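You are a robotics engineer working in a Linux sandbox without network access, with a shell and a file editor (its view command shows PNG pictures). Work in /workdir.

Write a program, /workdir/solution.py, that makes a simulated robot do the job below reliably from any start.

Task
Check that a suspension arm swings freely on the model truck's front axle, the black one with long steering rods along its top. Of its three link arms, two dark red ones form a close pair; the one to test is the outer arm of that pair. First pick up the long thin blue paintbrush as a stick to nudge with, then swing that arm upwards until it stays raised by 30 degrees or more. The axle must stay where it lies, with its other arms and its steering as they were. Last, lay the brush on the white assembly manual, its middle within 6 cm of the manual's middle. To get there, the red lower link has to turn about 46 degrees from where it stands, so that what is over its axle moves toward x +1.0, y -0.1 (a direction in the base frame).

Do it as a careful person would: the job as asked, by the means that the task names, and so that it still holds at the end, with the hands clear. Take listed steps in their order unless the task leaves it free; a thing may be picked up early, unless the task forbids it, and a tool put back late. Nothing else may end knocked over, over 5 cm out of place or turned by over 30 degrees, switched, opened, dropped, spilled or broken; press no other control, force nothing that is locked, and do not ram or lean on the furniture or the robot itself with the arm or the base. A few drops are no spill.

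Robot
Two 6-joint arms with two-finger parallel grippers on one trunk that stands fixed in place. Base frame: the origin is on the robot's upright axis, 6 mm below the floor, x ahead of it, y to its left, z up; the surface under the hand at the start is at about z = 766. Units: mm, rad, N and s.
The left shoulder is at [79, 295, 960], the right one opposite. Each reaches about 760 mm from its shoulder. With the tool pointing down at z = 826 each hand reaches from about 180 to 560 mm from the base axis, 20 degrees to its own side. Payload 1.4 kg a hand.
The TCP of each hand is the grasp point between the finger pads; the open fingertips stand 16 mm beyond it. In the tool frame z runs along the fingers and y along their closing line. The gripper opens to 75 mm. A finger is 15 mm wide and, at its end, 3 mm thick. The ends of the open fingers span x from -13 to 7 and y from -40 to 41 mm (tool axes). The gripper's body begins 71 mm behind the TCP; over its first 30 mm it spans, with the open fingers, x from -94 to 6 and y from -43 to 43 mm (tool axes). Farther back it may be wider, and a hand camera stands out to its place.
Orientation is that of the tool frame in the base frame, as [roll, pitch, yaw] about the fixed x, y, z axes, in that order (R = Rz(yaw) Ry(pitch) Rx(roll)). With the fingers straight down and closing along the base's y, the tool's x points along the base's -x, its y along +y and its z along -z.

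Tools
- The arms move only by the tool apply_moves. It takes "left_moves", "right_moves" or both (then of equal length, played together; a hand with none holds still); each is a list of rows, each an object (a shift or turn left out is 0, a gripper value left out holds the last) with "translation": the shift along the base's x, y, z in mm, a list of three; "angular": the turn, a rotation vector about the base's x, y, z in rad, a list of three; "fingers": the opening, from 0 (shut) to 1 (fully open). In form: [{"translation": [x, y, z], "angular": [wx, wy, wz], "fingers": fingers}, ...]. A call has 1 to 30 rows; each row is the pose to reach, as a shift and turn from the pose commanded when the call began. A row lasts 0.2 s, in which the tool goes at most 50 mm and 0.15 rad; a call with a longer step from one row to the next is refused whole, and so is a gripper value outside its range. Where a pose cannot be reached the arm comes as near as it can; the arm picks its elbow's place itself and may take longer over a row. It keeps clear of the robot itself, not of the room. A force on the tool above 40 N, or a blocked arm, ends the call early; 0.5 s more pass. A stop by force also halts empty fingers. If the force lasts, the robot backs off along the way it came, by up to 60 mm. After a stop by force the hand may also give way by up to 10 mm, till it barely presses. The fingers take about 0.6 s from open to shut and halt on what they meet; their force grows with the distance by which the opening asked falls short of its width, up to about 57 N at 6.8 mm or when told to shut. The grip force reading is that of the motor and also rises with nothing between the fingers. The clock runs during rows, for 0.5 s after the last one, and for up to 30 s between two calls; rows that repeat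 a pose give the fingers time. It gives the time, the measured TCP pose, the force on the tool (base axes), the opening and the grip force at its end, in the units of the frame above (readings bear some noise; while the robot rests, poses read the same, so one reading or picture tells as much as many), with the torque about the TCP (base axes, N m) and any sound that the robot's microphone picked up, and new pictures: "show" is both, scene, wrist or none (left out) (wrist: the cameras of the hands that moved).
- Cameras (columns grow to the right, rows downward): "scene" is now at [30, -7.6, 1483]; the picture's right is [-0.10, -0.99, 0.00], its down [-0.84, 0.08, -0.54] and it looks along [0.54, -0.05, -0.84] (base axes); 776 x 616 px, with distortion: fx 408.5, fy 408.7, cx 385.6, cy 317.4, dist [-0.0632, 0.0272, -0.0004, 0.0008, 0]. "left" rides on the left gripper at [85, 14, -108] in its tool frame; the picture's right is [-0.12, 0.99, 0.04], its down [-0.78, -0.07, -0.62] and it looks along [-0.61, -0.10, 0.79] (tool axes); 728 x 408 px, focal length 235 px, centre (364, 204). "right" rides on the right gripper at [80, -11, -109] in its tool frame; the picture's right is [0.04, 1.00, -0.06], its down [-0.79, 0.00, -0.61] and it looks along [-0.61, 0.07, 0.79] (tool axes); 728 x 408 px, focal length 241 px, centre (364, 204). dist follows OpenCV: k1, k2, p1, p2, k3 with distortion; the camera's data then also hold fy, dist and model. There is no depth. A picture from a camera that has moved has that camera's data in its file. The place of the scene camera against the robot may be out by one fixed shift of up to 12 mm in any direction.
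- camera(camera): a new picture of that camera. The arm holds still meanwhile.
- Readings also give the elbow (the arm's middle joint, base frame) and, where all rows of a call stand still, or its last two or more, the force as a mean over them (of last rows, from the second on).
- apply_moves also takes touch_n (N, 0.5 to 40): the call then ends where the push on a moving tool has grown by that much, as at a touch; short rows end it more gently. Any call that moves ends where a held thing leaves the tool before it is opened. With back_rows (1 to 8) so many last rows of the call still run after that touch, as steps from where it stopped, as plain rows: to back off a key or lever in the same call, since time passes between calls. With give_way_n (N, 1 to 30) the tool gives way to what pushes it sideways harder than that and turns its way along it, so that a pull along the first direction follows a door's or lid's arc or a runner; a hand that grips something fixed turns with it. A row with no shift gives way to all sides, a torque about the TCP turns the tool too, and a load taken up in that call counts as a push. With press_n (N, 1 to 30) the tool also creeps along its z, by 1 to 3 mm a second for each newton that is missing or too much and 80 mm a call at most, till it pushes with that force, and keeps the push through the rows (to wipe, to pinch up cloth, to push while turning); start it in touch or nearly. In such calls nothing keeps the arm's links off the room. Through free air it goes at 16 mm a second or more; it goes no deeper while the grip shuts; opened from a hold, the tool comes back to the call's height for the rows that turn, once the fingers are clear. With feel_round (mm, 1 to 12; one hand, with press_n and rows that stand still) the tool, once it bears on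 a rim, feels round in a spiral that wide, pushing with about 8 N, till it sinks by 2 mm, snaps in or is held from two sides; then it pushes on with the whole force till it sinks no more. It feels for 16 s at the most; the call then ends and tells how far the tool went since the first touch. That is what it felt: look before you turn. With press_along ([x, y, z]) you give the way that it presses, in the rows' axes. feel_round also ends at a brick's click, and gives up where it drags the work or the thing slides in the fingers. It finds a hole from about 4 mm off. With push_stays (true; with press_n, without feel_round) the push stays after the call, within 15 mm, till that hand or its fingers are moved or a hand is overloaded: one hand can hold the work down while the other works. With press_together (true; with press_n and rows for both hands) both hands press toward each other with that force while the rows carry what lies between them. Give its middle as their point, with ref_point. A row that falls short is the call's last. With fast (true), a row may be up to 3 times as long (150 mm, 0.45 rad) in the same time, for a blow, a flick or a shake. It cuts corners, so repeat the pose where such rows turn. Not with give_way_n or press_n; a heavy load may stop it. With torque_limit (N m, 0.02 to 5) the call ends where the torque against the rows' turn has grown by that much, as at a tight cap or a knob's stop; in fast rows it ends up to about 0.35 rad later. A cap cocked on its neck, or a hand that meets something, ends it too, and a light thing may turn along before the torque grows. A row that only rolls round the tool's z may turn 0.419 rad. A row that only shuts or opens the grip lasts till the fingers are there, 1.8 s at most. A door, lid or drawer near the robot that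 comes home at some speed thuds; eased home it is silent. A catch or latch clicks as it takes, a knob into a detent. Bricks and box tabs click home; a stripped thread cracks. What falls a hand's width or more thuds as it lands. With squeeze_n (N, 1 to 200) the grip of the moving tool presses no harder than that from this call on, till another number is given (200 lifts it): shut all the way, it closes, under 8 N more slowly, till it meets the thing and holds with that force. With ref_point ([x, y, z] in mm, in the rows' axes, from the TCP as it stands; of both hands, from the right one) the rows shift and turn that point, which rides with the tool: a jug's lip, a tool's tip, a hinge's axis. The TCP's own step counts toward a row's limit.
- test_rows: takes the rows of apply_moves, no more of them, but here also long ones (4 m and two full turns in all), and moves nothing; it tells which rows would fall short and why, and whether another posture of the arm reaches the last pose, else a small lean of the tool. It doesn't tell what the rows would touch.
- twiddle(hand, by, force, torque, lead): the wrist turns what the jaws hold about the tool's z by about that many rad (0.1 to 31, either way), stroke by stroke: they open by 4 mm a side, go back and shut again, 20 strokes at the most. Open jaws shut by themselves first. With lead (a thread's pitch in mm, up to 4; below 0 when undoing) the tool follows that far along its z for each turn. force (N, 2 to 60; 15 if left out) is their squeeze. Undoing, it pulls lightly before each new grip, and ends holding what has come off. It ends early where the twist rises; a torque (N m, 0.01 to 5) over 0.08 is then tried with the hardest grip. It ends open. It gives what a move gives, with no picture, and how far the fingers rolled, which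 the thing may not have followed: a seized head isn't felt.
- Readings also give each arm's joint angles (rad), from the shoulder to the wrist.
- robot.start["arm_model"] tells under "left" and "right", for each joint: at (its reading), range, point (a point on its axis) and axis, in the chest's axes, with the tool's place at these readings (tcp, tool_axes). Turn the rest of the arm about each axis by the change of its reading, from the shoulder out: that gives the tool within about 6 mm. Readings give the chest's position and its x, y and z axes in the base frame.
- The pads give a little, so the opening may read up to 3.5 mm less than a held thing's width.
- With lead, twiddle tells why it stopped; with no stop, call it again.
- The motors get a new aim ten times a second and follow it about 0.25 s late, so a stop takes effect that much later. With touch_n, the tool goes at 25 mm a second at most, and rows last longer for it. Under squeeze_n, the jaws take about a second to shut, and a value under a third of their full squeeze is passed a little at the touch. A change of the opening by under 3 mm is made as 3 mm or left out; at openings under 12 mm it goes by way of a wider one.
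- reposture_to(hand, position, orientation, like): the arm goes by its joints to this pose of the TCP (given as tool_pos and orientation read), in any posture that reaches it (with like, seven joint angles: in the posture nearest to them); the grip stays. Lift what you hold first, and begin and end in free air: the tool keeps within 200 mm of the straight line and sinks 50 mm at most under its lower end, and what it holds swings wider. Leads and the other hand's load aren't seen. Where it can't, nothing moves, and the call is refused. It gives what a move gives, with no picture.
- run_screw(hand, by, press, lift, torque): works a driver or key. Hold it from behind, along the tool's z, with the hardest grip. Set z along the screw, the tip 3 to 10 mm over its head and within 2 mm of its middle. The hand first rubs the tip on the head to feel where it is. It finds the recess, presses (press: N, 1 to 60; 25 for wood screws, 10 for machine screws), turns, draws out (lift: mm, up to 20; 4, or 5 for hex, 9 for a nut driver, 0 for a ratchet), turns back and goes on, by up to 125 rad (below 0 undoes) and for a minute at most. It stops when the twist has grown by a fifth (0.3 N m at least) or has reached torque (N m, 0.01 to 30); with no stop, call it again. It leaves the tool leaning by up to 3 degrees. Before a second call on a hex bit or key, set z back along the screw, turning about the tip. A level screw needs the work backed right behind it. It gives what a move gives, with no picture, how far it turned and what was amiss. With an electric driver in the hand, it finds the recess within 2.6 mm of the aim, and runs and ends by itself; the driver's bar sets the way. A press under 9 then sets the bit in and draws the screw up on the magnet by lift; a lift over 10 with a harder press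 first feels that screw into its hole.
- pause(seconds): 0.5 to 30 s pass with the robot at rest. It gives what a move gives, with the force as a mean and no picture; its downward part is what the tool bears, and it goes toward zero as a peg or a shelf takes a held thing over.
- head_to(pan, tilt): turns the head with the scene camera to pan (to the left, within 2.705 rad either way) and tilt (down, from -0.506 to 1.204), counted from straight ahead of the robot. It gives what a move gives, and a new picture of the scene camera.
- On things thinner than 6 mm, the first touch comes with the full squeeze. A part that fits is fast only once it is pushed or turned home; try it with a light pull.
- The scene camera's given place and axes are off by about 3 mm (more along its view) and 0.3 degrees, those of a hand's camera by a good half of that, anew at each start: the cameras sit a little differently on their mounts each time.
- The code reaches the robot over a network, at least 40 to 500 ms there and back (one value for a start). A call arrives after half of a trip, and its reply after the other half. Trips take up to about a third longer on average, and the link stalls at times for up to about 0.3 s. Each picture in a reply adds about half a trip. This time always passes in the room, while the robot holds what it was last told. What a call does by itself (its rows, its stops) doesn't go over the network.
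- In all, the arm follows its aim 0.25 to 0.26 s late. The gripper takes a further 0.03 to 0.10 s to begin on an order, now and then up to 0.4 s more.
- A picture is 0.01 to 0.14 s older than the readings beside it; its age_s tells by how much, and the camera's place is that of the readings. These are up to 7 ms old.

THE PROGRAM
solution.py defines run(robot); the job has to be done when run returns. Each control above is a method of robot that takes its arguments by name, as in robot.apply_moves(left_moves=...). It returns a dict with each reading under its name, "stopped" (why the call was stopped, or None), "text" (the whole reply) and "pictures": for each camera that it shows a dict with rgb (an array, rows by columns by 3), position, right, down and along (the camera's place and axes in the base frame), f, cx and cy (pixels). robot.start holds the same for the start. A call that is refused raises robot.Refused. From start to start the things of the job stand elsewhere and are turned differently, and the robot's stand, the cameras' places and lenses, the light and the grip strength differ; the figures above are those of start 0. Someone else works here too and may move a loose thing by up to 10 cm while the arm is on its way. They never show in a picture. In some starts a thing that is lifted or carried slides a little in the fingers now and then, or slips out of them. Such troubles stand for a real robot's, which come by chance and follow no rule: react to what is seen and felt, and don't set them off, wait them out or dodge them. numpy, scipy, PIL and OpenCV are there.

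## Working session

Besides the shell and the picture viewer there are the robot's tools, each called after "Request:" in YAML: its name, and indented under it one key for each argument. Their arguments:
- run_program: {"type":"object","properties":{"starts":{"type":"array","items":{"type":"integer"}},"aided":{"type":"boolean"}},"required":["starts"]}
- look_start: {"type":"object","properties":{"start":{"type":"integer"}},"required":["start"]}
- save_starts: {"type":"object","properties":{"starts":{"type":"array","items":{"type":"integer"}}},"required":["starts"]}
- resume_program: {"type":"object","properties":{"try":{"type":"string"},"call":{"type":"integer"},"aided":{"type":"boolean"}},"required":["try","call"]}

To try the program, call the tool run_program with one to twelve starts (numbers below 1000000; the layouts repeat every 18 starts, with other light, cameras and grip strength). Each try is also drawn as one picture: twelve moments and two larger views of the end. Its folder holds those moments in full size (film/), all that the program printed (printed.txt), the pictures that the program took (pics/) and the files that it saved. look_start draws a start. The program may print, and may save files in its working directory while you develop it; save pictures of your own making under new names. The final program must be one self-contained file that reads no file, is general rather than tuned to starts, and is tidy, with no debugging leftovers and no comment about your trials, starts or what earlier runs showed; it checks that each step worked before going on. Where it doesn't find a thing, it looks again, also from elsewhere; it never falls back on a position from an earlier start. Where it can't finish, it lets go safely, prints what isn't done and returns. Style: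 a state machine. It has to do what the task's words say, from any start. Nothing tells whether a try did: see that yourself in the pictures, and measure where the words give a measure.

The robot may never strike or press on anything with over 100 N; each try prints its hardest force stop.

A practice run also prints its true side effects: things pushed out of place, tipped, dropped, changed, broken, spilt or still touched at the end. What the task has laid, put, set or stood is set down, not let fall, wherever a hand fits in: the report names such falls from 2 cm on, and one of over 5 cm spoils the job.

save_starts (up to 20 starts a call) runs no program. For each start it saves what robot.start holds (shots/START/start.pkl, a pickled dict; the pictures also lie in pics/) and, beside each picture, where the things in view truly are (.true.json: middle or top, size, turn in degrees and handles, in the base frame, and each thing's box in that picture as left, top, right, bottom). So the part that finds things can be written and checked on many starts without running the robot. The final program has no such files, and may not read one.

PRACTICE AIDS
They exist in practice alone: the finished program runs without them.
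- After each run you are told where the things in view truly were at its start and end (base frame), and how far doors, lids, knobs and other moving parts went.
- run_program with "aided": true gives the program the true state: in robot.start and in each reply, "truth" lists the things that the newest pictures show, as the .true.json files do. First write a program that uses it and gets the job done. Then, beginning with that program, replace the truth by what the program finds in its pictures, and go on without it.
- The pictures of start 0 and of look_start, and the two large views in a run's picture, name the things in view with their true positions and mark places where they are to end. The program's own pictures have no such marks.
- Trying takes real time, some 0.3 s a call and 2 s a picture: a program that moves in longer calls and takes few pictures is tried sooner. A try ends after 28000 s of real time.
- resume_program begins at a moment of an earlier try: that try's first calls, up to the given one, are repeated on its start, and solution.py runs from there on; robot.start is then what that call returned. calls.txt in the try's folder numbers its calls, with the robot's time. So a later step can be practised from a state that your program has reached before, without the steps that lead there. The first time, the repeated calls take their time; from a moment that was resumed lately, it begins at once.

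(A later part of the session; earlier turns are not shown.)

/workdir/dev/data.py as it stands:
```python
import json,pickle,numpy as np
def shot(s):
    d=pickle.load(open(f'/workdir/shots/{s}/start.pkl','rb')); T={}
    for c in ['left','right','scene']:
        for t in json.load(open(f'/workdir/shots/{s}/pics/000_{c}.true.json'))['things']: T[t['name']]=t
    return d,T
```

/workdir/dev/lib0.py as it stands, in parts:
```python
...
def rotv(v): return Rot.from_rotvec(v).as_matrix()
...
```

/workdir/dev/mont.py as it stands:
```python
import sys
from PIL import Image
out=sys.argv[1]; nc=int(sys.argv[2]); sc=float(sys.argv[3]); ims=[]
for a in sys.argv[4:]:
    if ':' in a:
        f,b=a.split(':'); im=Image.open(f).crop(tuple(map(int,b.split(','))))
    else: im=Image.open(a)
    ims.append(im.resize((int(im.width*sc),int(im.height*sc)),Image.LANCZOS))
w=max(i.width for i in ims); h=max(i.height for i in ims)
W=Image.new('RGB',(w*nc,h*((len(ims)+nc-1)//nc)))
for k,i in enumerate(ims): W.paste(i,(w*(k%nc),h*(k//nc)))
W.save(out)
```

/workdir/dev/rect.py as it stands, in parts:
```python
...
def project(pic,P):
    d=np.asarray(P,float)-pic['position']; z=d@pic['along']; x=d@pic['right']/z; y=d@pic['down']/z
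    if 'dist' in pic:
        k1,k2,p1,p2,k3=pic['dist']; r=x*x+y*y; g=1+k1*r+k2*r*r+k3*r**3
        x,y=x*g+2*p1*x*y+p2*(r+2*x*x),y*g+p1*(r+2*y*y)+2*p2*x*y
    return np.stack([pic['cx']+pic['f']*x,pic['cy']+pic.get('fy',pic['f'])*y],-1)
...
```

```bash
cd /workdir; python3 - <<'E'
import sys; sys.path.insert(0,'dev')
from data import *; from rect import *; from kin import *
from scipy.optimize import least_squares
np.set_printoptions(precision=1,suppress=True,linewidth=160)
acc={}
def frame(T):
    L=T['red lower link']; a=-np.arcsin(L['axis'][0]); R=rotv([0,0,a]); o=np.array(L['pivot']); o[2]=T['grease brush']['foot_top_z'][0]; return o,R
L2=pickle.load(open('runs/002_start0/log.pkl','rb')); T0={}
for _,r in L2:
    for t in r['truth']: T0[t['name']]=t
for T in [shot(s)[1] for s in range(58)]+[T0]:
    o,R=frame(T)
    for n,t in T.items():
        if any(k in n for k in('lower link','upper link','drag','knuckle','front','tie rod')):
            for k in('centre','pivot'):
                if k in t: acc.setdefault((n,k),[]).append(R.T@(t[k]-o))
for k,v in acc.items(): print(k,len(v),np.mean(v,0),np.std(v,0))
print(T0['front axle'])
o,R=frame(T0)
pb=[r for t,r in L2 if t=='b'][0]['pictures']['left']; pe=[r for t,r in L2 if t=='e'][0]['pictures']['left']
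ub=np.array([(449,231),(667,235),(362,46),(596,80),(750,234),(695,93),(399,561)])/3+(110,0)-.5
ue=(np.array([(1331,177),(1111,142),(1221,353),(1078,291),(1010,125),(1000,252),(935,364)])-(870,0))/3+(400,10)-.5
m={k:np.mean(v,0) for k,v in acc.items()}
def line(n): p=m[n,'pivot']; d=m[n,'centre']-p; return p,d/np.linalg.norm(d)
(p1,d1),(p2,d2),(p3,d3)=map(line,('red lower link','red upper link','front lower link'))
def pts(x):
    return np.array([p1+d1*x[0],p1+d1*x[1],p2+d2*x[2],p2+d2*x[3],p1+d1*x[4],p2+d2*x[5]]),p3+d3*x[6],m['right front stub shaft','centre']+[0,x[7],0]
def res(x):
    P,t3,st=pts(x); out=[]
    for pic,u,c,ex in((pb,ub,x[8:14],st),(pe,ue,x[14:20],t3)):
        W=o+np.vstack([P,ex])@R.T; W=(W-pic['position']-c[:3])@rotv(np.radians(c[3:]))+pic['position']
        out+=[(project(pic,W)-u).ravel(),c[:3]/15,c[3:]/6]
    return np.concatenate(out)
r=least_squares(res,np.r_[22,75,22,70,100,95,100,10,np.zeros(12)]); print(r.x,r.fun); print(pts(r.x))
E
```

```text
('red lower link', 'centre') 59 [-51.2   2.5   8.3] [0.3 0.4 0.4]
('red lower link', 'pivot') 59 [0. 0. 7.] [0. 0. 0.]
('red upper link', 'centre') 57 [-47.2 -22.8  17.8] [0.5 0.4 0.4]
('red upper link', 'pivot') 57 [ -1.2 -30.6  28.8] [0.5 0.5 0.4]
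('front lower link', 'centre') 55 [-45.5 -59.1  14.9] [0.4 0.4 0.2]
('front lower link', 'pivot') 55 [ -0.  -79.1   7. ] [0.4 0.3 0. ]
('drag link', 'centre') 50 [ 20.9 -59.7  49.3] [0.6 0.5 0.5]
('drag link', 'pivot') 50 [  19.3 -120.7   49.8] [0.7 0.4 0.4]
('tie rod', 'centre') 46 [ 24.4 -40.9  44.3] [0.5 0.5 0.5]
('tie rod', 'pivot') 46 [  23.8 -120.7   43.9] [0.6 0.5 0.2]
('front axle', 'centre') 40 [ 12.4 -39.4  18. ] [0.5 0.4 0. ]
('right steering knuckle', 'centre') 33 [17.3 46.4 21. ] [0.4 0.3 0. ]
('right steering knuckle', 'pivot') 33 [16.5 41.7 17.1] [0.3 0.3 0.3]
('right front stub shaft', 'centre') 21 [16.4 62.9 17. ] [0.3 0.4 0.2]
('right front stub shaft', 'pivot') 21 [16.5 55.2 17. ] [0.4 0.4 0.2]
('left steering knuckle', 'centre') 25 [  17.9 -125.7   21. ] [0.8 0.4 0. ]
('left steering knuckle', 'pivot') 25 [  16.8 -120.8   17.2] [0.7 0.5 0.4]
('left front stub shaft', 'centre') 5 [  16.5 -142.    17.4] [0.7 0.4 0.5]
('left front stub shaft', 'pivot') 5 [  16.5 -134.4   17.4] [0.7 0.4 0.5]
('front pinion shaft', 'centre') 1 [ -7.  -39.9   7. ] [0. 0. 0.]
('front pinion shaft', 'pivot') 1 [ -6.  -39.8   7. ] [0. 0. 0.]
{'name': 'front axle', 'centre': [562.0, 218.0, 784.0], 'size': [169.0, 43.0, 36.0], 'yaw': 84.0, 'tilt': 0, 'foot_top_z': [766.0, 802.0]}
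[15.5 59.5 16.4 52.3 77.2 69.9 79.   9.5  1.  -0.1  0.5 -1.3  3.  -1.4  4.2 -0.1 -7.3 -1.4  3.  -1.7] [ 0.1  0.1 -0.7 -0.6  0.1 -0.1 -0.5 -0.1  0.7  0.   0.3  0.6  0.  -0.   0.1 -0.   0.  -0.2  0.5 -0.2  0.1 -0.3 -0.6 -0.2 -0.2  0.7 -0.3 -0.9  0.6  0.4  0.4
  0.2 -0.1  0.3  0.3 -0.  -0.5 -0.2  0.5 -0.3]
(array([[-15.5,   0.8,   7.4],
       [-59.5,   2.9,   8.5],
       [-17. , -27.9,  25.1],
       [-51.5, -22.1,  16.8],
       [-77.1,   3.8,   8.9],
       [-68.3, -19.3,  12.8]]), array([-71.5, -47.8,  19.5]), array([16.4, 72.4, 17. ]))
```

```bash
mkdir -p /workdir/src; cd /workdir; cat > src/a_base.py <<'E'
import copy
from dataclasses import dataclass

import cv2
import numpy as np
from scipy import ndimage
from scipy.optimize import least_squares
from scipy.spatial.transform import Rotation

UP = np.array([0.0, 0.0, 1.0])


class StepFailed(Exception):
    """A step did not do what it should have."""


# --------------------------------------------------------------------------- geometry

def turn(vector):
    return Rotation.from_rotvec(vector).as_matrix()


def turn_vector(matrix):
    return Rotation.from_matrix(matrix).as_rotvec()


def unit(vector):
    return np.asarray(vector, float) / np.linalg.norm(vector)


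def heading(degrees):
    return np.array([np.cos(np.radians(degrees)), np.sin(np.radians(degrees)), 0.0])


def azimuth(vector):
    return float(np.degrees(np.arctan2(vector[1], vector[0])))


def at_height(point, z):
    return np.array([point[0], point[1], z], float)


def flat_distance(a, b):
    return float(np.hypot(a[0] - b[0], a[1] - b[1]))


def tool_axes(direction, lean=0.0, bank=0.0):
    """Fingers down and the tool's x toward `direction`; they lean toward x and bank toward y (degrees)."""
    x = heading(direction)
    y = np.cross(-UP, x)
    return turn(-x * np.radians(bank)) @ turn(y * np.radians(lean)) @ np.column_stack([x, y, -UP])


class Camera:
    """A picture with the place and the lens of the camera that took it."""

    def __init__(self, picture):
        self.rgb = np.asarray(picture["rgb"], np.float32)
        self.position = np.array(picture["position"], float)
        self.axes = np.column_stack([picture["right"], picture["down"], picture["along"]]).astype(float)
        self.focal = np.array([picture["f"], picture.get("fy", picture["f"])], float)
        self.centre = np.array([picture["cx"], picture["cy"]], float) - 0.5
        self.dist = np.array(picture.get("dist", np.zeros(5)), float)

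    def in_frame(self, origin, axes):
        """The same picture, with the camera's place told in another frame."""
        other = copy.copy(self)
        other.position = axes.T @ (self.position - origin)
        other.axes = axes.T @ self.axes
        return other

    def project(self, points):
        local = (np.asarray(points, float) - self.position) @ self.axes
        depth = np.maximum(local[..., 2], 1e-3)
        x, y = np.clip(local[..., 0] / depth, -9, 9), np.clip(local[..., 1] / depth, -9, 9)
        k1, k2, p1, p2, k3 = self.dist
        r2 = np.minimum(x * x + y * y, 3.0)
        radial = 1 + r2 * (k1 + r2 * (k2 + r2 * k3))
        bent = np.stack([x * radial + 2 * p1 * x * y + p2 * (r2 + 2 * x * x),
                         y * radial + 2 * p2 * x * y + p1 * (r2 + 2 * y * y)], axis=-1)
        return bent * self.focal + self.centre

    def ray(self, pixel):
        bent = (np.asarray(pixel, float) - self.centre) / self.focal
        x, y = cv2.undistortPoints(bent.reshape(1, 1, 2), np.eye(3), self.dist).ravel()
        return self.axes @ unit([x, y, 1.0])

    def on_level(self, pixel, z):
        ray = self.ray(pixel)
        return self.position + ray * (z - self.position[2]) / min(ray[2], -1e-3)

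    def sees(self, points, margin=0.0):
        pixels = self.project(points)
        size = np.array(self.rgb.shape[1::-1]) - 1
        return np.all((pixels >= margin) & (pixels <= size - margin), axis=-1)

    def sample(self, points, image=None):
        """The picture's values at a two-dimensional grid of points in space."""
        pixels = self.project(points).astype(np.float32)
        return cv2.remap(self.rgb if image is None else image, pixels[..., 0], pixels[..., 1],
                         cv2.INTER_LINEAR, borderMode=cv2.BORDER_REPLICATE)


def grid(origin, first, first_steps, second, second_steps):
    """Points of a plane: rows run along `first`, columns along `second`."""
    return (np.asarray(origin, float) + np.multiply.outer(first_steps, first)[:, None]
            + np.multiply.outer(second_steps, second)[None])


def level_grid(x_range, y_range, z, step):
    return grid((0, 0, z), heading(0), np.arange(*x_range, step), heading(90), np.arange(*y_range, step))


def ridges(image, size):
    """What stands out above its surroundings and is narrower than `size` pixels."""
    return cv2.morphologyEx(image, cv2.MORPH_TOPHAT, np.ones((size, size), np.uint8))


def blobs(mask, least):
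    """The rows and columns of each connected patch of at least `least` pixels."""
    count, labels, stats, _ = cv2.connectedComponentsWithStats(mask.astype(np.uint8))
    for label in range(1, count):
        left, top, width, height, area = stats[label]
        if area >= least:
            rows, columns = np.nonzero(labels[top:top + height, left:left + width] == label)
            yield rows + top, columns + left


def main_axis(points, weights=None):
    """The middle, the direction, the length and the breadth of a cloud of points."""
    middle = np.average(points, axis=0, weights=weights)
    spread, axes = np.linalg.eigh(np.cov(points.T, aweights=weights))
    along = (points - middle) @ axes[:, -1]
    middle = middle + axes[:, -1] * (along.max() + along.min()) / 2
    return middle, axes[:, -1], float(np.ptp(along)), float(np.sqrt(12 * max(spread[-2], 0.0)))


def longest_run(flags, gap):
    """First and last index of the longest stretch of true flags, bridging `gap` false ones."""
    index = np.flatnonzero(flags)
    if not len(index):
        return None
    run = max(np.split(index, np.flatnonzero(np.diff(index) > gap + 1) + 1), key=len)
    return run[0], run[-1]

E
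cat > src/b_brush.py <<'E'

# --------------------------------------------------------------------------- seeing the brush

BRUSH_LENGTH = 225.0
HANDLE_LENGTH = 158.0          # the blue part, from its point to the ferrule
BRUSH_RADIUS = 4.7


@dataclass
class Brush:
    """A lying brush: the point of its handle and the way from there to the bristles."""
    point: np.ndarray
    along: np.ndarray
    seen_length: float

    def at(self, distance):
        return self.point + self.along * distance

    @property
    def middle(self):
        return self.at(BRUSH_LENGTH / 2)


def blueness(rgb):
    return np.maximum(rgb[..., 2] - 0.8 * rgb[..., 0] - 0.4 * rgb[..., 1], 0.0)


def brownness(rgb):
    return np.maximum(rgb[..., 0] - 1.2 * rgb[..., 2], 0.0)


def trace_brush(camera, middle, along):
    """Follow a blue streak to its ends and tell by bristles and taper which end is the point."""
    steps, across = np.arange(-230.0, 230.0), np.arange(-14.0, 14.1, 0.5)
    core = np.abs(across) < 7
    for _ in range(2):
        side = np.cross(UP, along)
        points = grid(middle, along, steps, side, across)
        rgb = camera.sample(points)
        in_view = camera.sees(points[:, len(across) // 2])
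        blue, brown = [(np.maximum(v - np.percentile(v, 30, axis=1, keepdims=True), 0) * in_view[:, None])[:, core]
                       for v in (blueness(rgb), brownness(rgb))]
        peak = blue.max(axis=1)
        level = np.sort(peak)[-30]
        run = longest_run(peak > max(0.3 * level, 5.0), gap=12)
        if run is None or not 45 < run[1] - run[0] < 1.3 * HANDLE_LENGTH:
            return None
        body = slice(run[0], run[1] + 1)
        weight = np.maximum(blue[body] - 0.15 * level, 0) + 1e-6
        mass = weight.sum(axis=1)
        slope, offset = np.polyfit(steps[body], weight @ across[core] / mass, 1, w=np.sqrt(mass))
        middle, along = middle + side * offset, unit(along + side * slope)

    tuft = ndimage.uniform_filter1d(brown.max(axis=1), 15)
    before = tuft[(steps < steps[run[0]] - 30) & (steps > steps[run[0]] - 75)].max(initial=0)
    after = tuft[(steps > steps[run[1]] + 30) & (steps < steps[run[1]] + 75)].max(initial=0)
    first, second = [half.mean() for half in np.array_split(mass, 2)]
    vote = (after - before) / level + (second - first) / (second + first)
    sign = 1 if vote > 0 else -1
    point, ferrule = run[::sign]
    length = float(run[1] - run[0])
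    start = steps[point]
    point_hidden = not in_view[np.clip(point - 3 * sign, 0, len(steps) - 1)]
    if point_hidden or (length < 0.75 * HANDLE_LENGTH and max(before, after) > 0.25 * level):
        start = steps[ferrule] - sign * max(HANDLE_LENGTH, length)
    return Brush(middle + along * start, along * sign, length), level + max(before, after)


def find_brush(camera, z, x_range, y_range):
    """The brush as it lies with its axis at height z inside the given ranges, or None."""
    points = level_grid(x_range, y_range, z, 1.5)
    blue = ridges(cv2.GaussianBlur(blueness(camera.sample(points)), (0, 0), 0.8), 13) * camera.sees(points)
    best, best_score = None, 0.0
    for threshold in (9, 20):
        for blob in blobs(blue > threshold, 50):
            middle, along, length, breadth = main_axis(points[blob], blue[blob])
            if not 45 < length < 1.3 * HANDLE_LENGTH or breadth > 14:
                continue
            traced = trace_brush(camera, middle, along)
            if traced and traced[1] > 18:
                brush, colour = traced
                score = colour * min(brush.seen_length, HANDLE_LENGTH)
                if score > best_score:
                    best, best_score = brush, score
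    return best

E
cat > dev/t_brush.py <<'E'
import sys,time; sys.path.insert(0,'dev')
from data import *
for f in ('a_base','b_brush'): exec(open(f'src/{f}.py').read())
np.set_printoptions(precision=0,suppress=True)
for s in range(58):
    d,T=shot(s); B=T['grease brush']; u=heading(B['yaw']); pt=B['centre']-112.5*u; out=[]
    for c in ('scene','left','right'):
        cam=Camera(d['pictures'][c]); t=time.time(); b=find_brush(cam,B['centre'][2],(60,720),(-520,620))
        vis=cam.sees(pt+u*np.arange(158)[:,None]).sum()
        out.append(f'{vis:3d}:'+('None'.ljust(18) if b is None else '%3d %4d %4d %4d'%(b.seen_length,(b.point-pt)@u,(b.point-pt)@np.cross(UP,u),(azimuth(b.along)-B['yaw']+180)%360-180)))
    print(s,*out,sep=' | ')
print(time.time()-t)
E
python3 dev/t_brush.py
```

```text
0 | 158:166    0   -2    0 | 158:176    3   18    0 |  68:None              
1 | 158:163   11    0    0 |  72: 46   12  -19    0 | 158:168   -7   -1    0
2 | 158:161   -2    0    0 | 138:144    1    7    3 | 158:164   -1  -13    3
3 | 158:163    8    6   -1 |   0:None               | 158:170    5    6   -1
4 | 158: 93    0    2    0 | 158:157   10    0    0 | 158:168   16   -2   -2
5 | 158:162    6   -2    0 |  20:None               | 119:120   -6    1   -3
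6 | 158:144  -10    6   -1 | 158:167   -7   -5    1 | 158:176    6    8   -4
7 | 158: 98    4   -6   -1 |  33:None               |   0:None              
8 | 158:163    0  -10    0 | 158:169    9    5    0 | 158:155   23   -6    0
9 | 158:163    8   -6    1 | 158:178    3   19    4 | 158:166  -12    7   -1
10 | 158: 64    7   -3    0 | 158:152   29    8   -2 | 158:172   -1  -28    4
11 | 158:160   12    8    0 | 158:158   -1  -30    0 | 158:166    0    1    0
12 | 158:161   -5   -2    0 |  14: 47  119   11 -175 | 158:163    5  -12    1
13 | 158: 58  100    0   -1 |  43: 57   -6   14    2 | 158:164   13    6    5
14 | 158:165    3    5    0 | 158:174    5   16    0 | 138:145  -14    4   -2
15 | 158:164   -7   -1    0 | 105: 88   -6   15    0 | 158:169  -10   -1    2
16 | 158:144   19    0    0 |  27:None               | 158:143   12  -20    2
17 | 158:165    3    3    0 | 158:183    7    0    0 | 158:167   -4    0    0
18 | 158:166    9    1    0 |   0:None               | 158:169   -4    0   -2
19 | 158:163    7    1    0 | 158:178    6  -21    0 |  46: 55   -4    3   -3
20 | 158:163    7    0    0 | 158:178    5    5    3 | 158:165   -3  -14    3
21 | 158:164    7    0   -1 | 145: 84    7   29   -5 | 158:170    7    8   -1
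22 | 158:102   -2    4    0 | 158:155   13    1    0 | 158:168   16    0   -2
23 | 158:164    2    5    0 | 158:162   -3  -46   -1 | 154:152   -6    3   -3
24 | 158:170    4    6   -1 |  76:None               | 158:158    9    6   -4
25 | 158:111    5    0   -1 |   9:None               |   5:None              
26 | 158:163    0   13    0 | 158:168   10   10    0 | 158:134   47   -8    0
27 | 158:162    9    6    1 | 158:176    5   18    4 | 158:166  -10    4   -1
28 | 158: 85    6  -11    0 | 158:155   22    9   -2 | 158:171   -1  -27    3
29 | 158:165   -1    0    0 | 158:165    0  -33    0 | 158:149   15    5   -1
30 | 158:139   24   -3    0 | 143:151  -32    7    4 | 158:163    3  -15    1
31 | 158:154   11   -4    0 | 158:167   -3   13    3 | 158:156   23   13    3
32 | 158:165    5    8    0 |   0:None               | 158:168  -16    1   -2
33 | 158: 86   13    3    0 |   0:None               | 158:169   -9    1    2
34 | 158:148   10    7    0 | 155:167    3   14   -1 | 109:108   14  -14    1
35 | 158:109   -3    1    0 | 158:180    6   -1    0 | 158:168   -4    3    0
36 | 158:164    9    0    0 |   0:None               |   0:None              
37 | 158:165    7    8    0 |  30: 93 -686   54   88 | 158:166   -9    0    0
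38 | 158:162   -3    8    0 |  87:117    4    7    1 | 158:167   -6  -10    3
39 | 158:161   -3    7    0 |   0:None               | 158:168    9    6   -2
40 | 158:166   -8   -9   -1 | 158:158   10    2    0 | 158:167   18    0   -2
41 | 158:164    5    6    0 | 158:162   -6  -41   -2 | 158:167   -2   -1   -3
42 | 158:167   11   -3   -1 | 158:166  -13    0    0 | 158:174   10    6   -4
43 | 158:109   -1    7   -1 |   0:None               |  20:None              
44 | 158:166    4    2    0 | 158:170    7    5    1 | 158:151   32   -8    1
45 | 158:126   -1    7    0 | 158:172    2   19    4 | 158:168  -14    4   -1
46 | 158: 76    0    4    0 | 158:152   34   10   -2 | 158:174    0  -28    3
47 | 158:160   -4    2    0 | 158:159   -3  -36    0 | 158:134   37    7    0
48 | 158: 57   45   -1    1 | 158:168  -25    5    4 | 158:166    0   -9    1
49 | 158:163    5    2    0 | 108:120   -7   12    2 | 111: 94   19    6    4
50 | 158:166    3    2    0 | 158:174   -1   15    0 |  29:None              
51 | 158:143   16    2    0 | 158:168  -11   23    0 | 158:166   -7    1    2
52 | 158:145   11    4    0 | 147:168    1   11   -1 | 158:154   18  -20    2
53 | 158:130    1   -4    0 | 158:183    6   -2    0 | 158:165    0    1    0
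54 | 158:164    8   -4    0 |   0:None               | 158:169   -5   -3   -3
55 | 158:165    5    5    0 |  38: 87 -276  220   14 | 158:167   -6    2    0
56 | 158:160    9    4    0 | 158:170    2    4    3 | 158:162   -1  -12    2
57 | 158:166    6   -4   -1 | 145:133    8   25   -3 | 158:143   20   11   -2
0.05179119110107422
```

```bash
cd /workdir; sed -i 's/^HANDLE_LENGTH = 158.0 /HANDLE_LENGTH = 162.0 /' src/b_brush.py; cat > src/e_arm.py <<'E'

# --------------------------------------------------------------------------- the arms

FULL_OPENING = 75.0
FINGERTIP = np.array([[7.0, 0.0, 16.0], [-13.0, 0.0, 16.0]])       # its corners in the tool frame
FRICTION_LAG = np.array([0.004, 0.013, 0.0, 0.010, 0.005, 0.004, 0.006])   # rad that a joint trails its aim


class Arm:
    """One arm. It aims each joint ahead by the lag that friction causes, and learns that lag as it moves."""

    def __init__(self, rig, name):
        self.rig, self.name = rig, name
        start = rig.reading
        model = start["arm_model"][name]
        chest = np.array(start["chest position"], float)
        self.home = np.array(model["at"], float)
        self.limits = np.array(model["range"], float)
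        self.points = np.array(model["point"], float) + chest
        self.hinges = np.array(model["axis"], float)
        self.home_pose = np.array(model["tcp"], float) + chest, np.array(model["tool_axes"], float).T
        self.base = self.points[0]
        self.mount = Camera(start["pictures"][name]).in_frame(*self.pose)
        self.forget_aim()

    def forget_aim(self):
        self.aim = self.pose
        self.lead = np.zeros(7)
        self.lag_up, self.lag_down = FRICTION_LAG.copy(), -FRICTION_LAG

    def read(self, what):
        return self.rig.reading[f"{self.name}_{what}"]

    @property
    def position(self):
        return np.array(self.read("tool_pos"), float)

    @property
    def axes(self):
        return Rotation.from_euler("xyz", self.read("orientation")).as_matrix()

    @property
    def pose(self):
        return self.position, self.axes

    @property
    def opening(self):
        return float(self.read("grip_width"))

    def forward(self, joints):
        """The tool's position and axes at these joint angles, and their Jacobian."""
        rotation, shift, hinges, points = np.eye(3), np.zeros(3), [], []
        steps = turn(self.hinges * (joints - self.home)[:, None])
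        for hinge, point, step in zip(self.hinges, self.points, steps):
            hinges.append(rotation @ hinge)
            points.append(rotation @ point + shift)
            shift = shift + rotation @ (point - step @ point)
            rotation = rotation @ step
        position = rotation @ self.home_pose[0] + shift
        jacobian = np.hstack([np.cross(hinges, position - points), 200 * np.array(hinges)]).T
        return position, rotation @ self.home_pose[1], jacobian

    def inverse(self, position, axes, joints=None):
        """The joint angles that come nearest to a pose, and by how much they miss it."""
        if joints is None:
            bearing = np.radians(azimuth(position - self.base)) * np.sign(self.hinges[0, 2])
            joints = np.r_[bearing, self.home[1:6], 0.0]
        for _ in range(40):
            at, at_axes, jacobian = self.forward(joints)
            error = np.r_[position - at, 200 * turn_vector(axes @ at_axes.T)]
            if np.linalg.norm(error) < 0.03:
                break
            step = np.linalg.solve(jacobian.T @ jacobian + 50 * np.eye(7), jacobian.T @ error)
            joints = np.clip(joints + step * min(1.0, 0.5 / np.abs(step).max()), *self.limits.T)
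        return joints, float(np.linalg.norm(error))

    def room(self, position, axes):
        """How far (rad) the joints stay from their limits and the elbow from straight; below 0 out of reach."""
        joints, miss = self.inverse(position, axes)
        if miss > 1.0:
            return -miss / 100
        free = np.minimum(joints - self.limits[:, 0], self.limits[:, 1] - joints)
        free[3] = min(free[3], (joints[3] - 0.45) / 2)
        return float(np.delete(free, 2).min())

    def plan(self, waypoints, speed):
        """Rows that lead from the present pose through the waypoints, with each joint's lead and way at the end."""
        position, axes = self.pose
        joints, _ = self.inverse(position, axes, np.array(self.read("joint angles"), float))
        legs = []
        for goal, goal_axes in waypoints:
            shift, spin = np.asarray(goal, float) - position, turn_vector(goal_axes @ axes.T)
            need = max(np.linalg.norm(shift) / (0.2 * speed), np.linalg.norm(spin) / 0.115, 1.0)
            legs.append((position, axes, shift, spin, int(np.ceil(need))))
            position, axes = position + shift, goal_axes
        resting, lead, way, aims = joints, self.lead, np.zeros(7), []
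        for position, axes, shift, spin, count in legs:
            for part in np.arange(1, count + 1) / count:
                joints, _ = self.inverse(position + shift * part, turn(spin * part) @ axes, joints)
                moving = np.abs(joints - resting) > 0.0015
                way = np.where(moving, np.sign(joints - resting), way)
                resting = np.where(moving, joints, resting)
                lead = np.where(way > 0, self.lag_up, np.where(way < 0, self.lag_down, lead))
                aims.append(np.clip(resting + lead, *self.limits.T))
        return aims, way

    def row(self, position, axes):
        return {"translation": (position - self.aim[0]).tolist(),
                "angular": turn_vector(axes @ self.aim[1].T).tolist()}

    def move(self, *waypoints, speed=180.0, opening=None, touching=False):
        """Go through the waypoints (position, axes). `touching` says that something may hold the tool back."""
        aims, way = self.plan(waypoints, speed)
        aims.append(aims[-1])
        for part in np.array_split(aims, (len(aims) + 29) // 30):
            poses = [self.forward(joints)[:2] for joints in part]
            rows = [self.row(*pose) for pose in poses]
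            if opening is not None:
                rows[0]["fingers"] = opening / FULL_OPENING
            stopped = self.rig.call("apply_moves", **{f"{self.name}_moves": rows})["stopped"]
            if stopped:
                self.forget_aim()
                raise StepFailed(f"the {self.name} arm was stopped: {stopped}")
            self.aim = poses[-1]
        self.lead = aims[-1] - self.inverse(*self.pose, aims[-1])[0]
        if not touching:
            self.lag_up = np.where(way > 0, 0.3 * self.lag_up + 0.7 * self.lead, self.lag_up)
            self.lag_down = np.where(way < 0, 0.3 * self.lag_down + 0.7 * self.lead, self.lag_down)

    def grip(self, opening):
        """Move only the fingers, and wait for them."""
        self.rig.call("apply_moves", **{f"{self.name}_moves": [{"fingers": opening / FULL_OPENING}] * 4})

    def look(self):
        return Camera(self.rig.call("camera", camera=self.name)["pictures"][self.name])


class Rig:
    """The robot with its latest readings."""

    def __init__(self, robot):
        self.robot = robot
        self.reading = robot.start
        self.left, self.right = Arm(self, "left"), Arm(self, "right")

    def call(self, control, **arguments):
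        try:
            reply = getattr(self.robot, control)(**arguments)
        except self.robot.Refused as refusal:
            raise StepFailed(f"{control} was refused: {refusal}") from refusal
        if "left_tool_pos" in reply:
            self.reading = reply
        return reply

    def look(self, pan=0.0, tilt=1.0):
        return Camera(self.call("head_to", pan=pan, tilt=tilt)["pictures"]["scene"])

E
cat > src/z_debug.py <<'E'

# ---- development hooks
import pickle as _pk
np.set_printoptions(precision=1,suppress=True,linewidth=200)
_LOG=[]; TRUTH={}; _OUT=open('out.txt','w')
def print(*a): _OUT.write(' '.join(str(x) for x in a)+'\n'); _OUT.flush()
def _note(control,args,rep):
    _LOG.append((control,args,rep))
    for t in rep.get('truth') or []: TRUTH[t['name']]=t
_call=Rig.call; _init=Rig.__init__; _move=Arm.move
def _c(s,control,**a):
    r=_call(s,control,**a); _note(control,a,r)
    if r.get('pictures'): print('   #%d pic'%(len(_LOG)-1),*r['pictures'])
    return r
def _i(s,robot): _note('start',{},robot.start); _init(s,robot)
def _tr():
    B=TRUTH.get('grease brush'); L=TRUTH.get('red lower link')
    return '' if not B else 'B %s yaw %s z %s L %s %s %s'%(B['centre'],B['yaw'],B['foot_top_z'],L['now'],L['pivot'],L['axis'][0])
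def _m(s,*w,**k):
    try: _move(s,*w,**k)
    finally: print('   #%d'%(len(_LOG)-1),s.name[0],'t',s.rig.reading['t'],'at',s.position,'err',s.position-w[-1][0],np.degrees(turn_vector(s.axes@w[-1][1].T)),'F',s.read('contact_force'),'w',s.opening,_tr())
Rig.call=_c; Rig.__init__=_i; Arm.move=_m
_run=run
def run(robot):
    try: _run(robot)
    finally: _pk.dump(_LOG,open('log.pkl','wb'))
E
cat > dev/exp1.py <<'E'
def run(robot):
    rig=Rig(robot); L,Rt=rig.left,rig.right
    Rt.move(((270,-450,980),tool_axes(160))); L.move(((270,450,980),tool_axes(200)))
    z=760
    b=find_brush(rig.look(),z+5,(60,720),(-520,620)); print(b)
    lean=25; D=70
    def gp(b,h):
        R=tool_axes(azimuth(-b.along),lean); low=-(FINGERTIP@R.T)[:,2].min()
        return at_height(b.at(D)-R@[-8,0,11],z+low+h),R
    print('room',L.room(*gp(b,0)),L.room(*gp(b,60)))
    L.move(((330,200,930),tool_axes(170)),opening=40)
    for h in (60,25,25,25,25):
        r=rig.call('test_rows',left_moves=[L.row(*gp(b,h))]); print({k:v for k,v in r.items() if k!='truth'})
        L.move(gp(b,h)); old=b
        b=find_brush(L.look(),z+5,(60,720),(-520,620)); print(b)
        if h<30 and np.linalg.norm(gp(b,h)[0][:2]-L.position[:2])<4: break
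    L.move(gp(b,-15),speed=40,touching=True)
    p=L.position
    L.move((p-[0,0,2],gp(b,0)[1]),touching=True)
    print(find_brush(L.look(),z+5,(60,720),(-520,620)))
    L.grip(0); print(L.opening,L.read('grip_force')); L.look()
    L.move((p+[0,0,30],gp(b,0)[1]),speed=60); L.look()
    L.move(((300,200,p[2]+50),tool_axes(200,10)),((330,300,p[2]+60),tool_axes(280,-5))); L.look(); rig.look()
    for k in range(12):
        L.move(((330,300,p[2]+56-4*k),tool_axes(280,-5)),touching=k>2)
    L.look()
E
cat > dev/mk.sh <<'E'
cd /workdir; cat src/a_base.py src/b_brush.py $(ls src/c_*.py src/d_*.py 2>/dev/null) src/e_arm.py "$@" src/z_debug.py > solution.py
E
bash dev/mk.sh dev/exp1.py
```

```text
(no output)
```

Request:
run_program:
  starts: [8]
  aided: true

```text
start 8: the program ran to its end; ended at 58 s after 40 calls; force stops 0; side effects: grease brush is still touched; picture: runs/006_start8/film.png
truly, at the start (base frame, mm): grease brush middle [284.0, 146.0, 759.0], turned -90.0 degrees; red lower link middle [480.0, 299.0, 762.0], turned to -0.8 degrees (shut 0.0, open 53.0); assembly manual middle [488.0, -201.0, 757.0], turned -107.0 degrees; red upper link middle [483.0, 274.0, 772.0], turned to -0.6 degrees (shut 0.0, open 55.0); front lower link middle [483.0, 237.0, 769.0], turned to -0.6 degrees (shut 0.0, open 45.0); drag link middle [550.0, 234.0, 803.0], turned to 0.4 degrees (shut 0.0, open -70.0); link bracket middle [537.0, -40.0, 759.0], turned -51.0 degrees; tie rod middle [554.0, 252.0, 798.0], turned to -0.0 degrees (shut 0.0, open 33.0); hex bit middle [470.0, 419.0, 767.0], turned 59.0 degrees; manual page middle [488.0, -201.0, 760.0], its own corners [[386.0, -58.0, 760.0], [324.0, -263.0, 760.0], [590.0, -344.0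, 760.0], [652.0, -138.0, 760.0]], 100% lying open; servo lead middle [534.0, 59.0, 759.0]; hex bit middle [475.0, 429.0, 767.0], turned 59.0 degrees; front axle middle [542.0, 254.0, 772.0], turned 88.0 degrees; hex bit middle [480.0, 440.0, 767.0], turned 59.0 degrees; loop strap length middle [586.0, 12.0, 805.0], turned to -0.0 degrees (shut 0.0, open 75.0); right steering knuckle middle [550.0, 340.0, 775.0], turned to 0.0 degrees (shut 0.0, open 32.0)
truly, at the end (base frame, mm): grease brush middle [323.0, 348.0, 777.0], turned 100.0 degrees; red lower link middle [480.0, 299.0, 762.0], turned to -0.8 degrees (shut 0.0, open 53.0); assembly manual middle [488.0, -201.0, 757.0], turned -107.0 degrees; red upper link middle [483.0, 274.0, 772.0], turned to -0.6 degrees (shut 0.0, open 55.0); front lower link middle [483.0, 237.0, 769.0], turned to -0.6 degrees (shut 0.0, open 45.0); hex bit middle [470.0, 419.0, 767.0], turned 59.0 degrees; hex bit middle [475.0, 429.0, 767.0], turned 59.0 degrees; hex bit middle [480.0, 440.0, 767.0], turned 59.0 degrees; hex bit middle [488.0, 448.0, 767.0], turned 59.0 degrees; front axle middle [542.0, 254.0, 772.0], turned 88.0 degrees; right steering knuckle middle [550.0, 340.0, 775.0], turned to 0.0 degrees (shut 0.0, open 32.0); tool case lid middle [471.0, 475.0, 759.0], turned to 0.2 degrees (shut 0.0, open 100.0); tool case middle [473.0, 477.0, 763.0], turned -121.0 degrees; hex bit middle [493.0, 459.0, 767.0], turned 59.0 degrees; tie rod middle [554.0, 252.0, 798.0], turned to -0.0 degrees (shut 0.0, open 33.0); drag link middle [550.0, 234.0, 803.0], turned to 0.4 degrees (shut 0.0, open -70.0)
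truly, parts that move: red lower link turns from 0 (shut) to 53 (open) degrees: -0.8 at the start, -0.8 to -0.8 on the way, -0.8 at the end; red upper link turns from 0 (shut) to 55 (open) degrees: -0.6 at the start, -0.6 to -0.6 on the way, -0.6 at the end; front lower link turns from 0 (shut) to 45 (open) degrees: -0.6 at the start, -0.6 to -0.6 on the way, -0.6 at the end; drag link turns from 0 (shut) to -70 (open) degrees: 0.4 at the start, 0.4 to 0.4 on the way, 0.4 at the end; tie rod turns from 0 (shut) to 33 (open) degrees: -0 at the start, -0 to -0 on the way, -0 at the end; loop strap length turns from 0 (shut) to 75 (open) degrees: -0 at the start, -0 to -0 on the way, -0 at the end; right steering knuckle turns from 0 (shut) to 32 (open) degrees: 0 at the start, 0 to 0 on the way, 0 at the end; left steering knuckle turns from 0 (shut) to 32 (open) degrees: 0 at the start, 0 to 0 on the way, 0 at the end
```

```bash
cd /workdir; R=$(ls -d runs/* | tail -1); echo $R; cat $R/out.txt; python3 dev/mont.py pics/a.png 2 1 $(ls $R/pics/*left.png | tail -n 4)
```

```text
runs/006_start8
   #1 r t 3.3 at [ 270.9 -451.   978.4] err [ 0.9 -1.  -1.6] [ 0.2  0.2 -0. ] F [-3.5, 3.3, -3.2] w 75.0 B [284.0, 146.0, 759.0] yaw -90.0 z [754.0, 763.0] L -0.8 [531.0, 294.0, 761.0] 0.04
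   #2 l t 5.7 at [270.8 452.  979.4] err [ 0.8  2.  -0.6] [-0.1 -0.  -0.2] F [-3.0, -3.3, -1.4] w 75.0 B [284.0, 146.0, 759.0] yaw -90.0 z [754.0, 763.0] L -0.8 [531.0, 294.0, 761.0] 0.04
   #3 pic scene
Brush(point=array([271.3, 257.7, 765. ]), along=array([ 0., -1., -0.]), seen_length=162.0)
room 0.7677991266526838 0.5534713798522817
   #4 l t 10.1 at [330.8 198.1 930.9] err [ 0.8 -1.9  0.9] [-0.3 -0.4  0.1] F [-2.6, 1.7, 0.1] w 40.0 B [284.0, 146.0, 759.0] yaw -90.0 z [754.0, 763.0] L -0.8 [531.0, 294.0, 761.0] 0.04
{'stopped': None, 'text': 'every row is in reach', 'every row is in reach': '', 'pictures': {}}
   #6 l t 14.3 at [269.6 190.4 840.3] err [-1.8  0.1  0.3] [0.2 0.2 0.3] F [0.4, -0.1, 1.8] w 40.0 B [284.0, 146.0, 759.0] yaw -90.0 z [754.0, 763.0] L -0.8 [531.0, 294.0, 761.0] 0.04
   #7 pic left
Brush(point=array([275.4, 249.2, 765. ]), along=array([-0., -1., -0.]), seen_length=160.0)
{'stopped': None, 'text': 'every row is in reach', 'every row is in reach': '', 'pictures': {}}
   #9 l t 16.8 at [274.1 181.2 805.3] err [-0.6 -0.6  0.3] [0.2 0.2 0.1] F [-2.2, 1.9, 1.0] w 40.0 B [296.0, 203.0, 759.0] yaw -90.0 z [754.0, 763.0] L -0.8 [531.0, 294.0, 761.0] 0.04
   #10 pic left
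Brush(point=array([287.1, 315.2, 765. ]), along=array([ 0., -1., -0.]), seen_length=128.0)
{'stopped': None, 'text': 'every row is in reach', 'every row is in reach': '', 'pictures': {}}
   #12 l t 19.3 at [286.3 248.  804. ] err [-1.   0.1 -1. ] [-0.2  0.  -0.4] F [2.5, -2.4, -1.8] w 40.0 B [298.0, 210.0, 759.0] yaw -90.0 z [754.0, 763.0] L -0.8 [531.0, 294.0, 761.0] 0.04
   #13 pic left
Brush(point=array([290.4, 315.7, 765. ]), along=array([ 0., -1., -0.]), seen_length=151.0)
{'stopped': None, 'text': 'every row is in reach', 'every row is in reach': '', 'pictures': {}}
   #15 l t 21.6 at [287.6 249.6 804.3] err [-3.   1.3 -0.7] [ 0.3  0.4 -0.3] F [-1.2, 1.6, 0.9] w 40.0 B [298.0, 210.0, 759.0] yaw -90.0 z [754.0, 763.0] L -0.8 [531.0, 294.0, 761.0] 0.04
   #16 pic left
Brush(point=array([290.5, 316.2, 765. ]), along=array([ 0., -1., -0.]), seen_length=150.0)
   #17 l t 24.4 at [291.4 248.9 767.1] err [0.6 0.1 2.1] [-0.1 -0.3 -0.2] F [-1.9, -0.2, 4.5] w 39.8 B [298.0, 210.0, 759.0] yaw -90.0 z [754.0, 763.0] L -0.8 [531.0, 294.0, 761.0] 0.04
   #18 l t 25.6 at [291.7 248.8 767.2] err [ 0.3 -0.1  2.1] [ 0.2  0.1 -0.1] F [-2.2, -1.8, 3.3] w 39.8 B [298.0, 210.0, 759.0] yaw -90.0 z [754.0, 763.0] L -0.8 [531.0, 294.0, 761.0] 0.04
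   #19 pic left
Brush(point=array([290.2, 316.5, 765. ]), along=array([ 0., -1., -0.]), seen_length=126.0)
5.0 57.7
   #21 pic left
   #22 l t 30.8 at [292.6 250.5 798.4] err [1.2 1.6 1.3] [ 0.1 -0.3  0.4] F [1.0, 0.3, -1.8] w 5.0 B [298.0, 213.0, 789.0] yaw -91.0 z [784.0, 794.0] L -0.8 [531.0, 294.0, 761.0] 0.04
   #23 pic left
   #25 l t 39.4 at [331.4 301.6 826.2] err [ 1.4  1.6 -0.9] [ 0.3 -0.3  0. ] F [3.4, 0.4, -0.9] w 5.0 B [324.0, 341.0, 837.0] yaw 98.0 z [770.0, 903.0] L -0.8 [531.0, 294.0, 761.0] 0.04
   #26 pic left
   #27 pic scene
   #28 l t 42.9 at [330.1 300.1 824.4] err [0.1 0.1 1.3] [-0.1 -0.2 -0. ] F [0.2, 0.8, 1.6] w 5.0 B [323.0, 341.0, 835.0] yaw 98.0 z [769.0, 901.0] L -0.8 [531.0, 294.0, 761.0] 0.04
   #29 l t 44.2 at [328.7 300.4 819.1] err [-1.3  0.4  0. ] [0.2 0.4 0.2] F [-3.0, 0.6, 0.4] w 5.0 B [322.0, 341.0, 831.0] yaw 98.0 z [764.0, 897.0] L -0.8 [531.0, 294.0, 761.0] 0.04
   #30 l t 45.5 at [330.8 300.2 814.4] err [ 0.8  0.2 -0.7] [ 0.  -0.1 -0.3] F [0.8, -0.3, 0.6] w 5.0 B [324.0, 341.0, 825.0] yaw 98.0 z [759.0, 892.0] L -0.8 [531.0, 294.0, 761.0] 0.04
   #31 l t 46.9 at [330.4 300.4 811.8] err [0.4 0.4 0.7] [-0.2  0.   0. ] F [-1.2, -0.1, 1.6] w 5.0 B [323.0, 340.0, 823.0] yaw 98.0 z [757.0, 889.0] L -0.8 [531.0, 294.0, 761.0] 0.04
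   #32 l t 48.1 at [330.8 300.  808.4] err [0.8 0.  1.3] [-0.1 -0.1 -0.1] F [-0.5, -0.4, 2.4] w 5.0 B [324.0, 341.0, 819.0] yaw 98.0 z [754.0, 885.0] L -0.8 [531.0, 294.0, 761.0] 0.04
   #33 l t 49.4 at [330.8 300.6 805. ] err [0.8 0.6 1.9] [0.1 0.1 0. ] F [1.1, -0.1, 2.8] w 5.0 B [323.0, 342.0, 814.0] yaw 99.0 z [754.0, 875.0] L -0.8 [531.0, 294.0, 761.0] 0.04
   #34 l t 50.7 at [331.2 300.2 801.6] err [1.2 0.2 2.5] [-0.  -0.   0.1] F [0.8, -0.2, 3.8] w 5.0 B [323.0, 344.0, 809.0] yaw 99.0 z [754.0, 864.0] L -0.8 [531.0, 294.0, 761.0] 0.04
   #35 l t 52.0 at [331.2 300.2 797.1] err [1.2 0.2 2. ] [ 0.1 -0.   0.1] F [-0.9, 0.6, 2.9] w 5.0 B [323.0, 345.0, 802.0] yaw 100.0 z [754.0, 851.0] L -0.8 [531.0, 294.0, 761.0] 0.04
   #36 l t 53.3 at [331.6 300.4 793.1] err [1.6 0.4 2. ] [ 0.1 -0.1  0.1] F [-0.6, 0.8, 3.0] w 5.0 B [323.0, 346.0, 796.0] yaw 100.0 z [754.0, 838.0] L -0.8 [531.0, 294.0, 761.0] 0.04
   #37 l t 54.6 at [331.6 300.5 788.7] err [1.6 0.5 1.6] [ 0.1 -0.2  0.2] F [-0.5, 0.0, 3.2] w 5.0 B [323.0, 347.0, 789.0] yaw 100.0 z [754.0, 825.0] L -0.8 [531.0, 294.0, 761.0] 0.04
   #38 l t 55.9 at [331.7 301.3 785.2] err [1.7 1.3 2.1] [ 0.1 -0.2  0.2] F [0.4, 0.9, 3.6] w 5.0 B [323.0, 348.0, 783.0] yaw 100.0 z [754.0, 813.0] L -0.8 [531.0, 294.0, 761.0] 0.04
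   #39 l t 57.1 at [331.6 300.8 781. ] err [1.6 0.8 1.9] [ 0.1 -0.2  0.2] F [0.5, 1.0, 2.9] w 5.0 B [323.0, 348.0, 777.0] yaw 100.0 z [754.0, 800.0] L -0.8 [531.0, 294.0, 761.0] 0.04
   #40 pic left
```

View /workdir/pics/a.png

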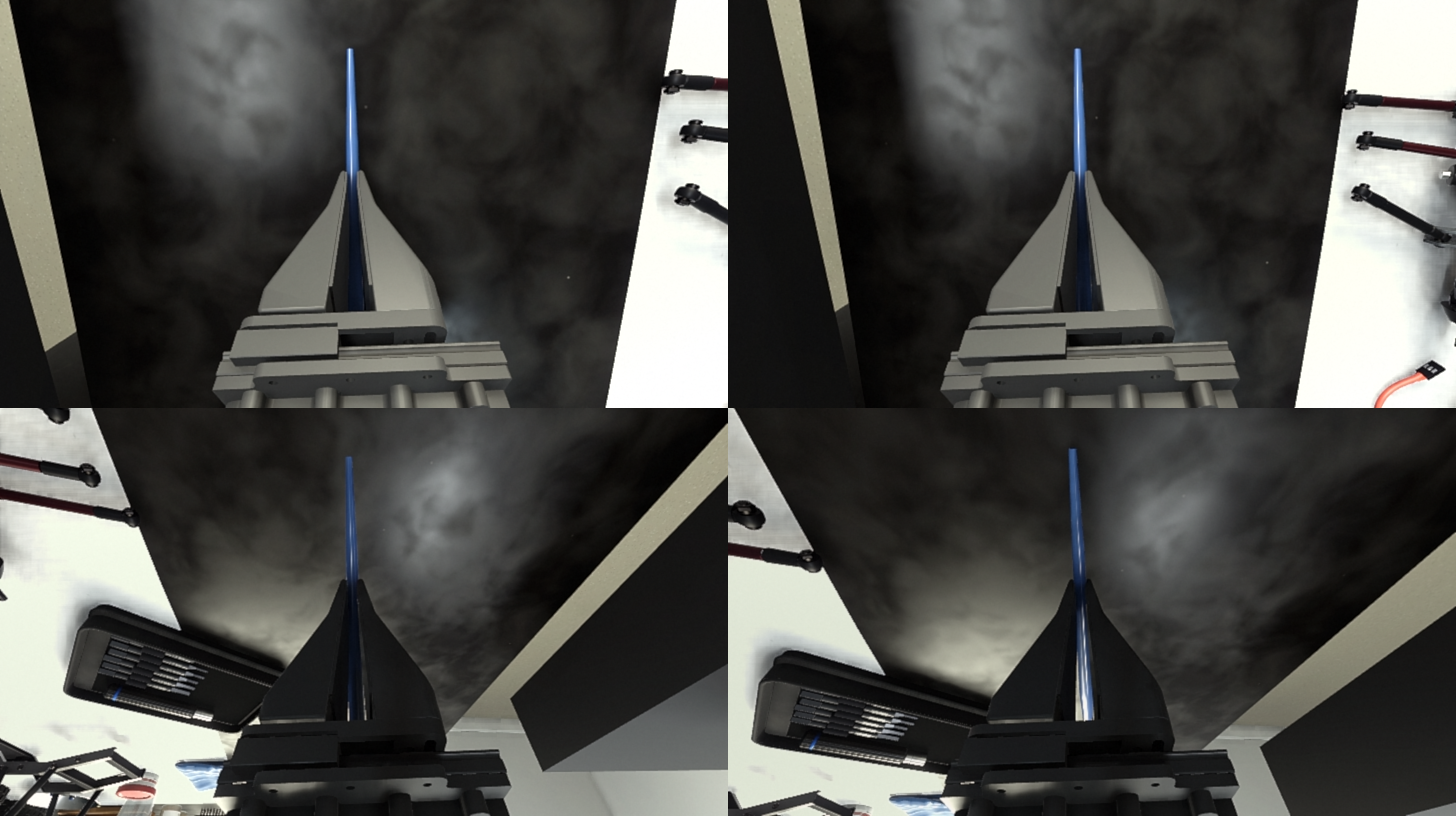

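```bash
cd /workdir; python3 - <<'E'
s=open('dev/exp1.py').read()
s=s[:s.index("    L.grip(0)")].replace("        r=rig.call('test_rows'","        #").replace("    print(find_brush(L.look()","    #")
s+='''    L.grip(0)
    L.move((p+[0,0,30],gp(b,0)[1]),speed=60)
    K=TRUTH['red lower link']; o=np.array(K['pivot']); yaw=-np.degrees(np.arcsin(K['axis'][0])); A=turn(UP*np.radians(yaw)); z0=o[2]-7
    R=tool_axes(yaw+272,-14)
    L.move(((300,200,p[2]+60),tool_axes(200,10)),((330,300,p[2]+90),R))
    def tip():
        B=TRUTH['grease brush']; a=np.arcsin((B['foot_top_z'][1]-B['foot_top_z'][0]-3)/225)
        t=B['centre']-112.5*(heading(B['yaw'])*np.cos(a)+UP*np.sin(a)); loc=A.T@(t-at_height(o,z0)); print('tip',loc,'slope',round(np.degrees(a))); return loc
    def go(t,**k): L.move((L.position+A@(np.array(t)-tip()),R),**k)
    go([-55,18,35]); L.look(); go([-55,18,8]); go([-55,16,-1],touching=True);L.look()
    for y in (9,4,0,-3,-6,-9): go([-55,y,0],touching=True,speed=20)
    L.look()
    for a in (8,16,24,32,40):
        a=np.radians(a); go([-55*np.cos(a),-10,55*np.sin(a)],touching=True,speed=20); L.look()
    tip()
    L.move((L.position+A@[-3,25,-2],R),speed=30); L.look()
    L.move((L.position+A@[0,0,50],R)); L.move((L.position+A@[0,-90,0],R));L.look(); rig.look()
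'''
open('dev/exp2.py','w').write(s)
E
bash dev/mk.sh dev/exp2.py
```

```text
(no output)
```

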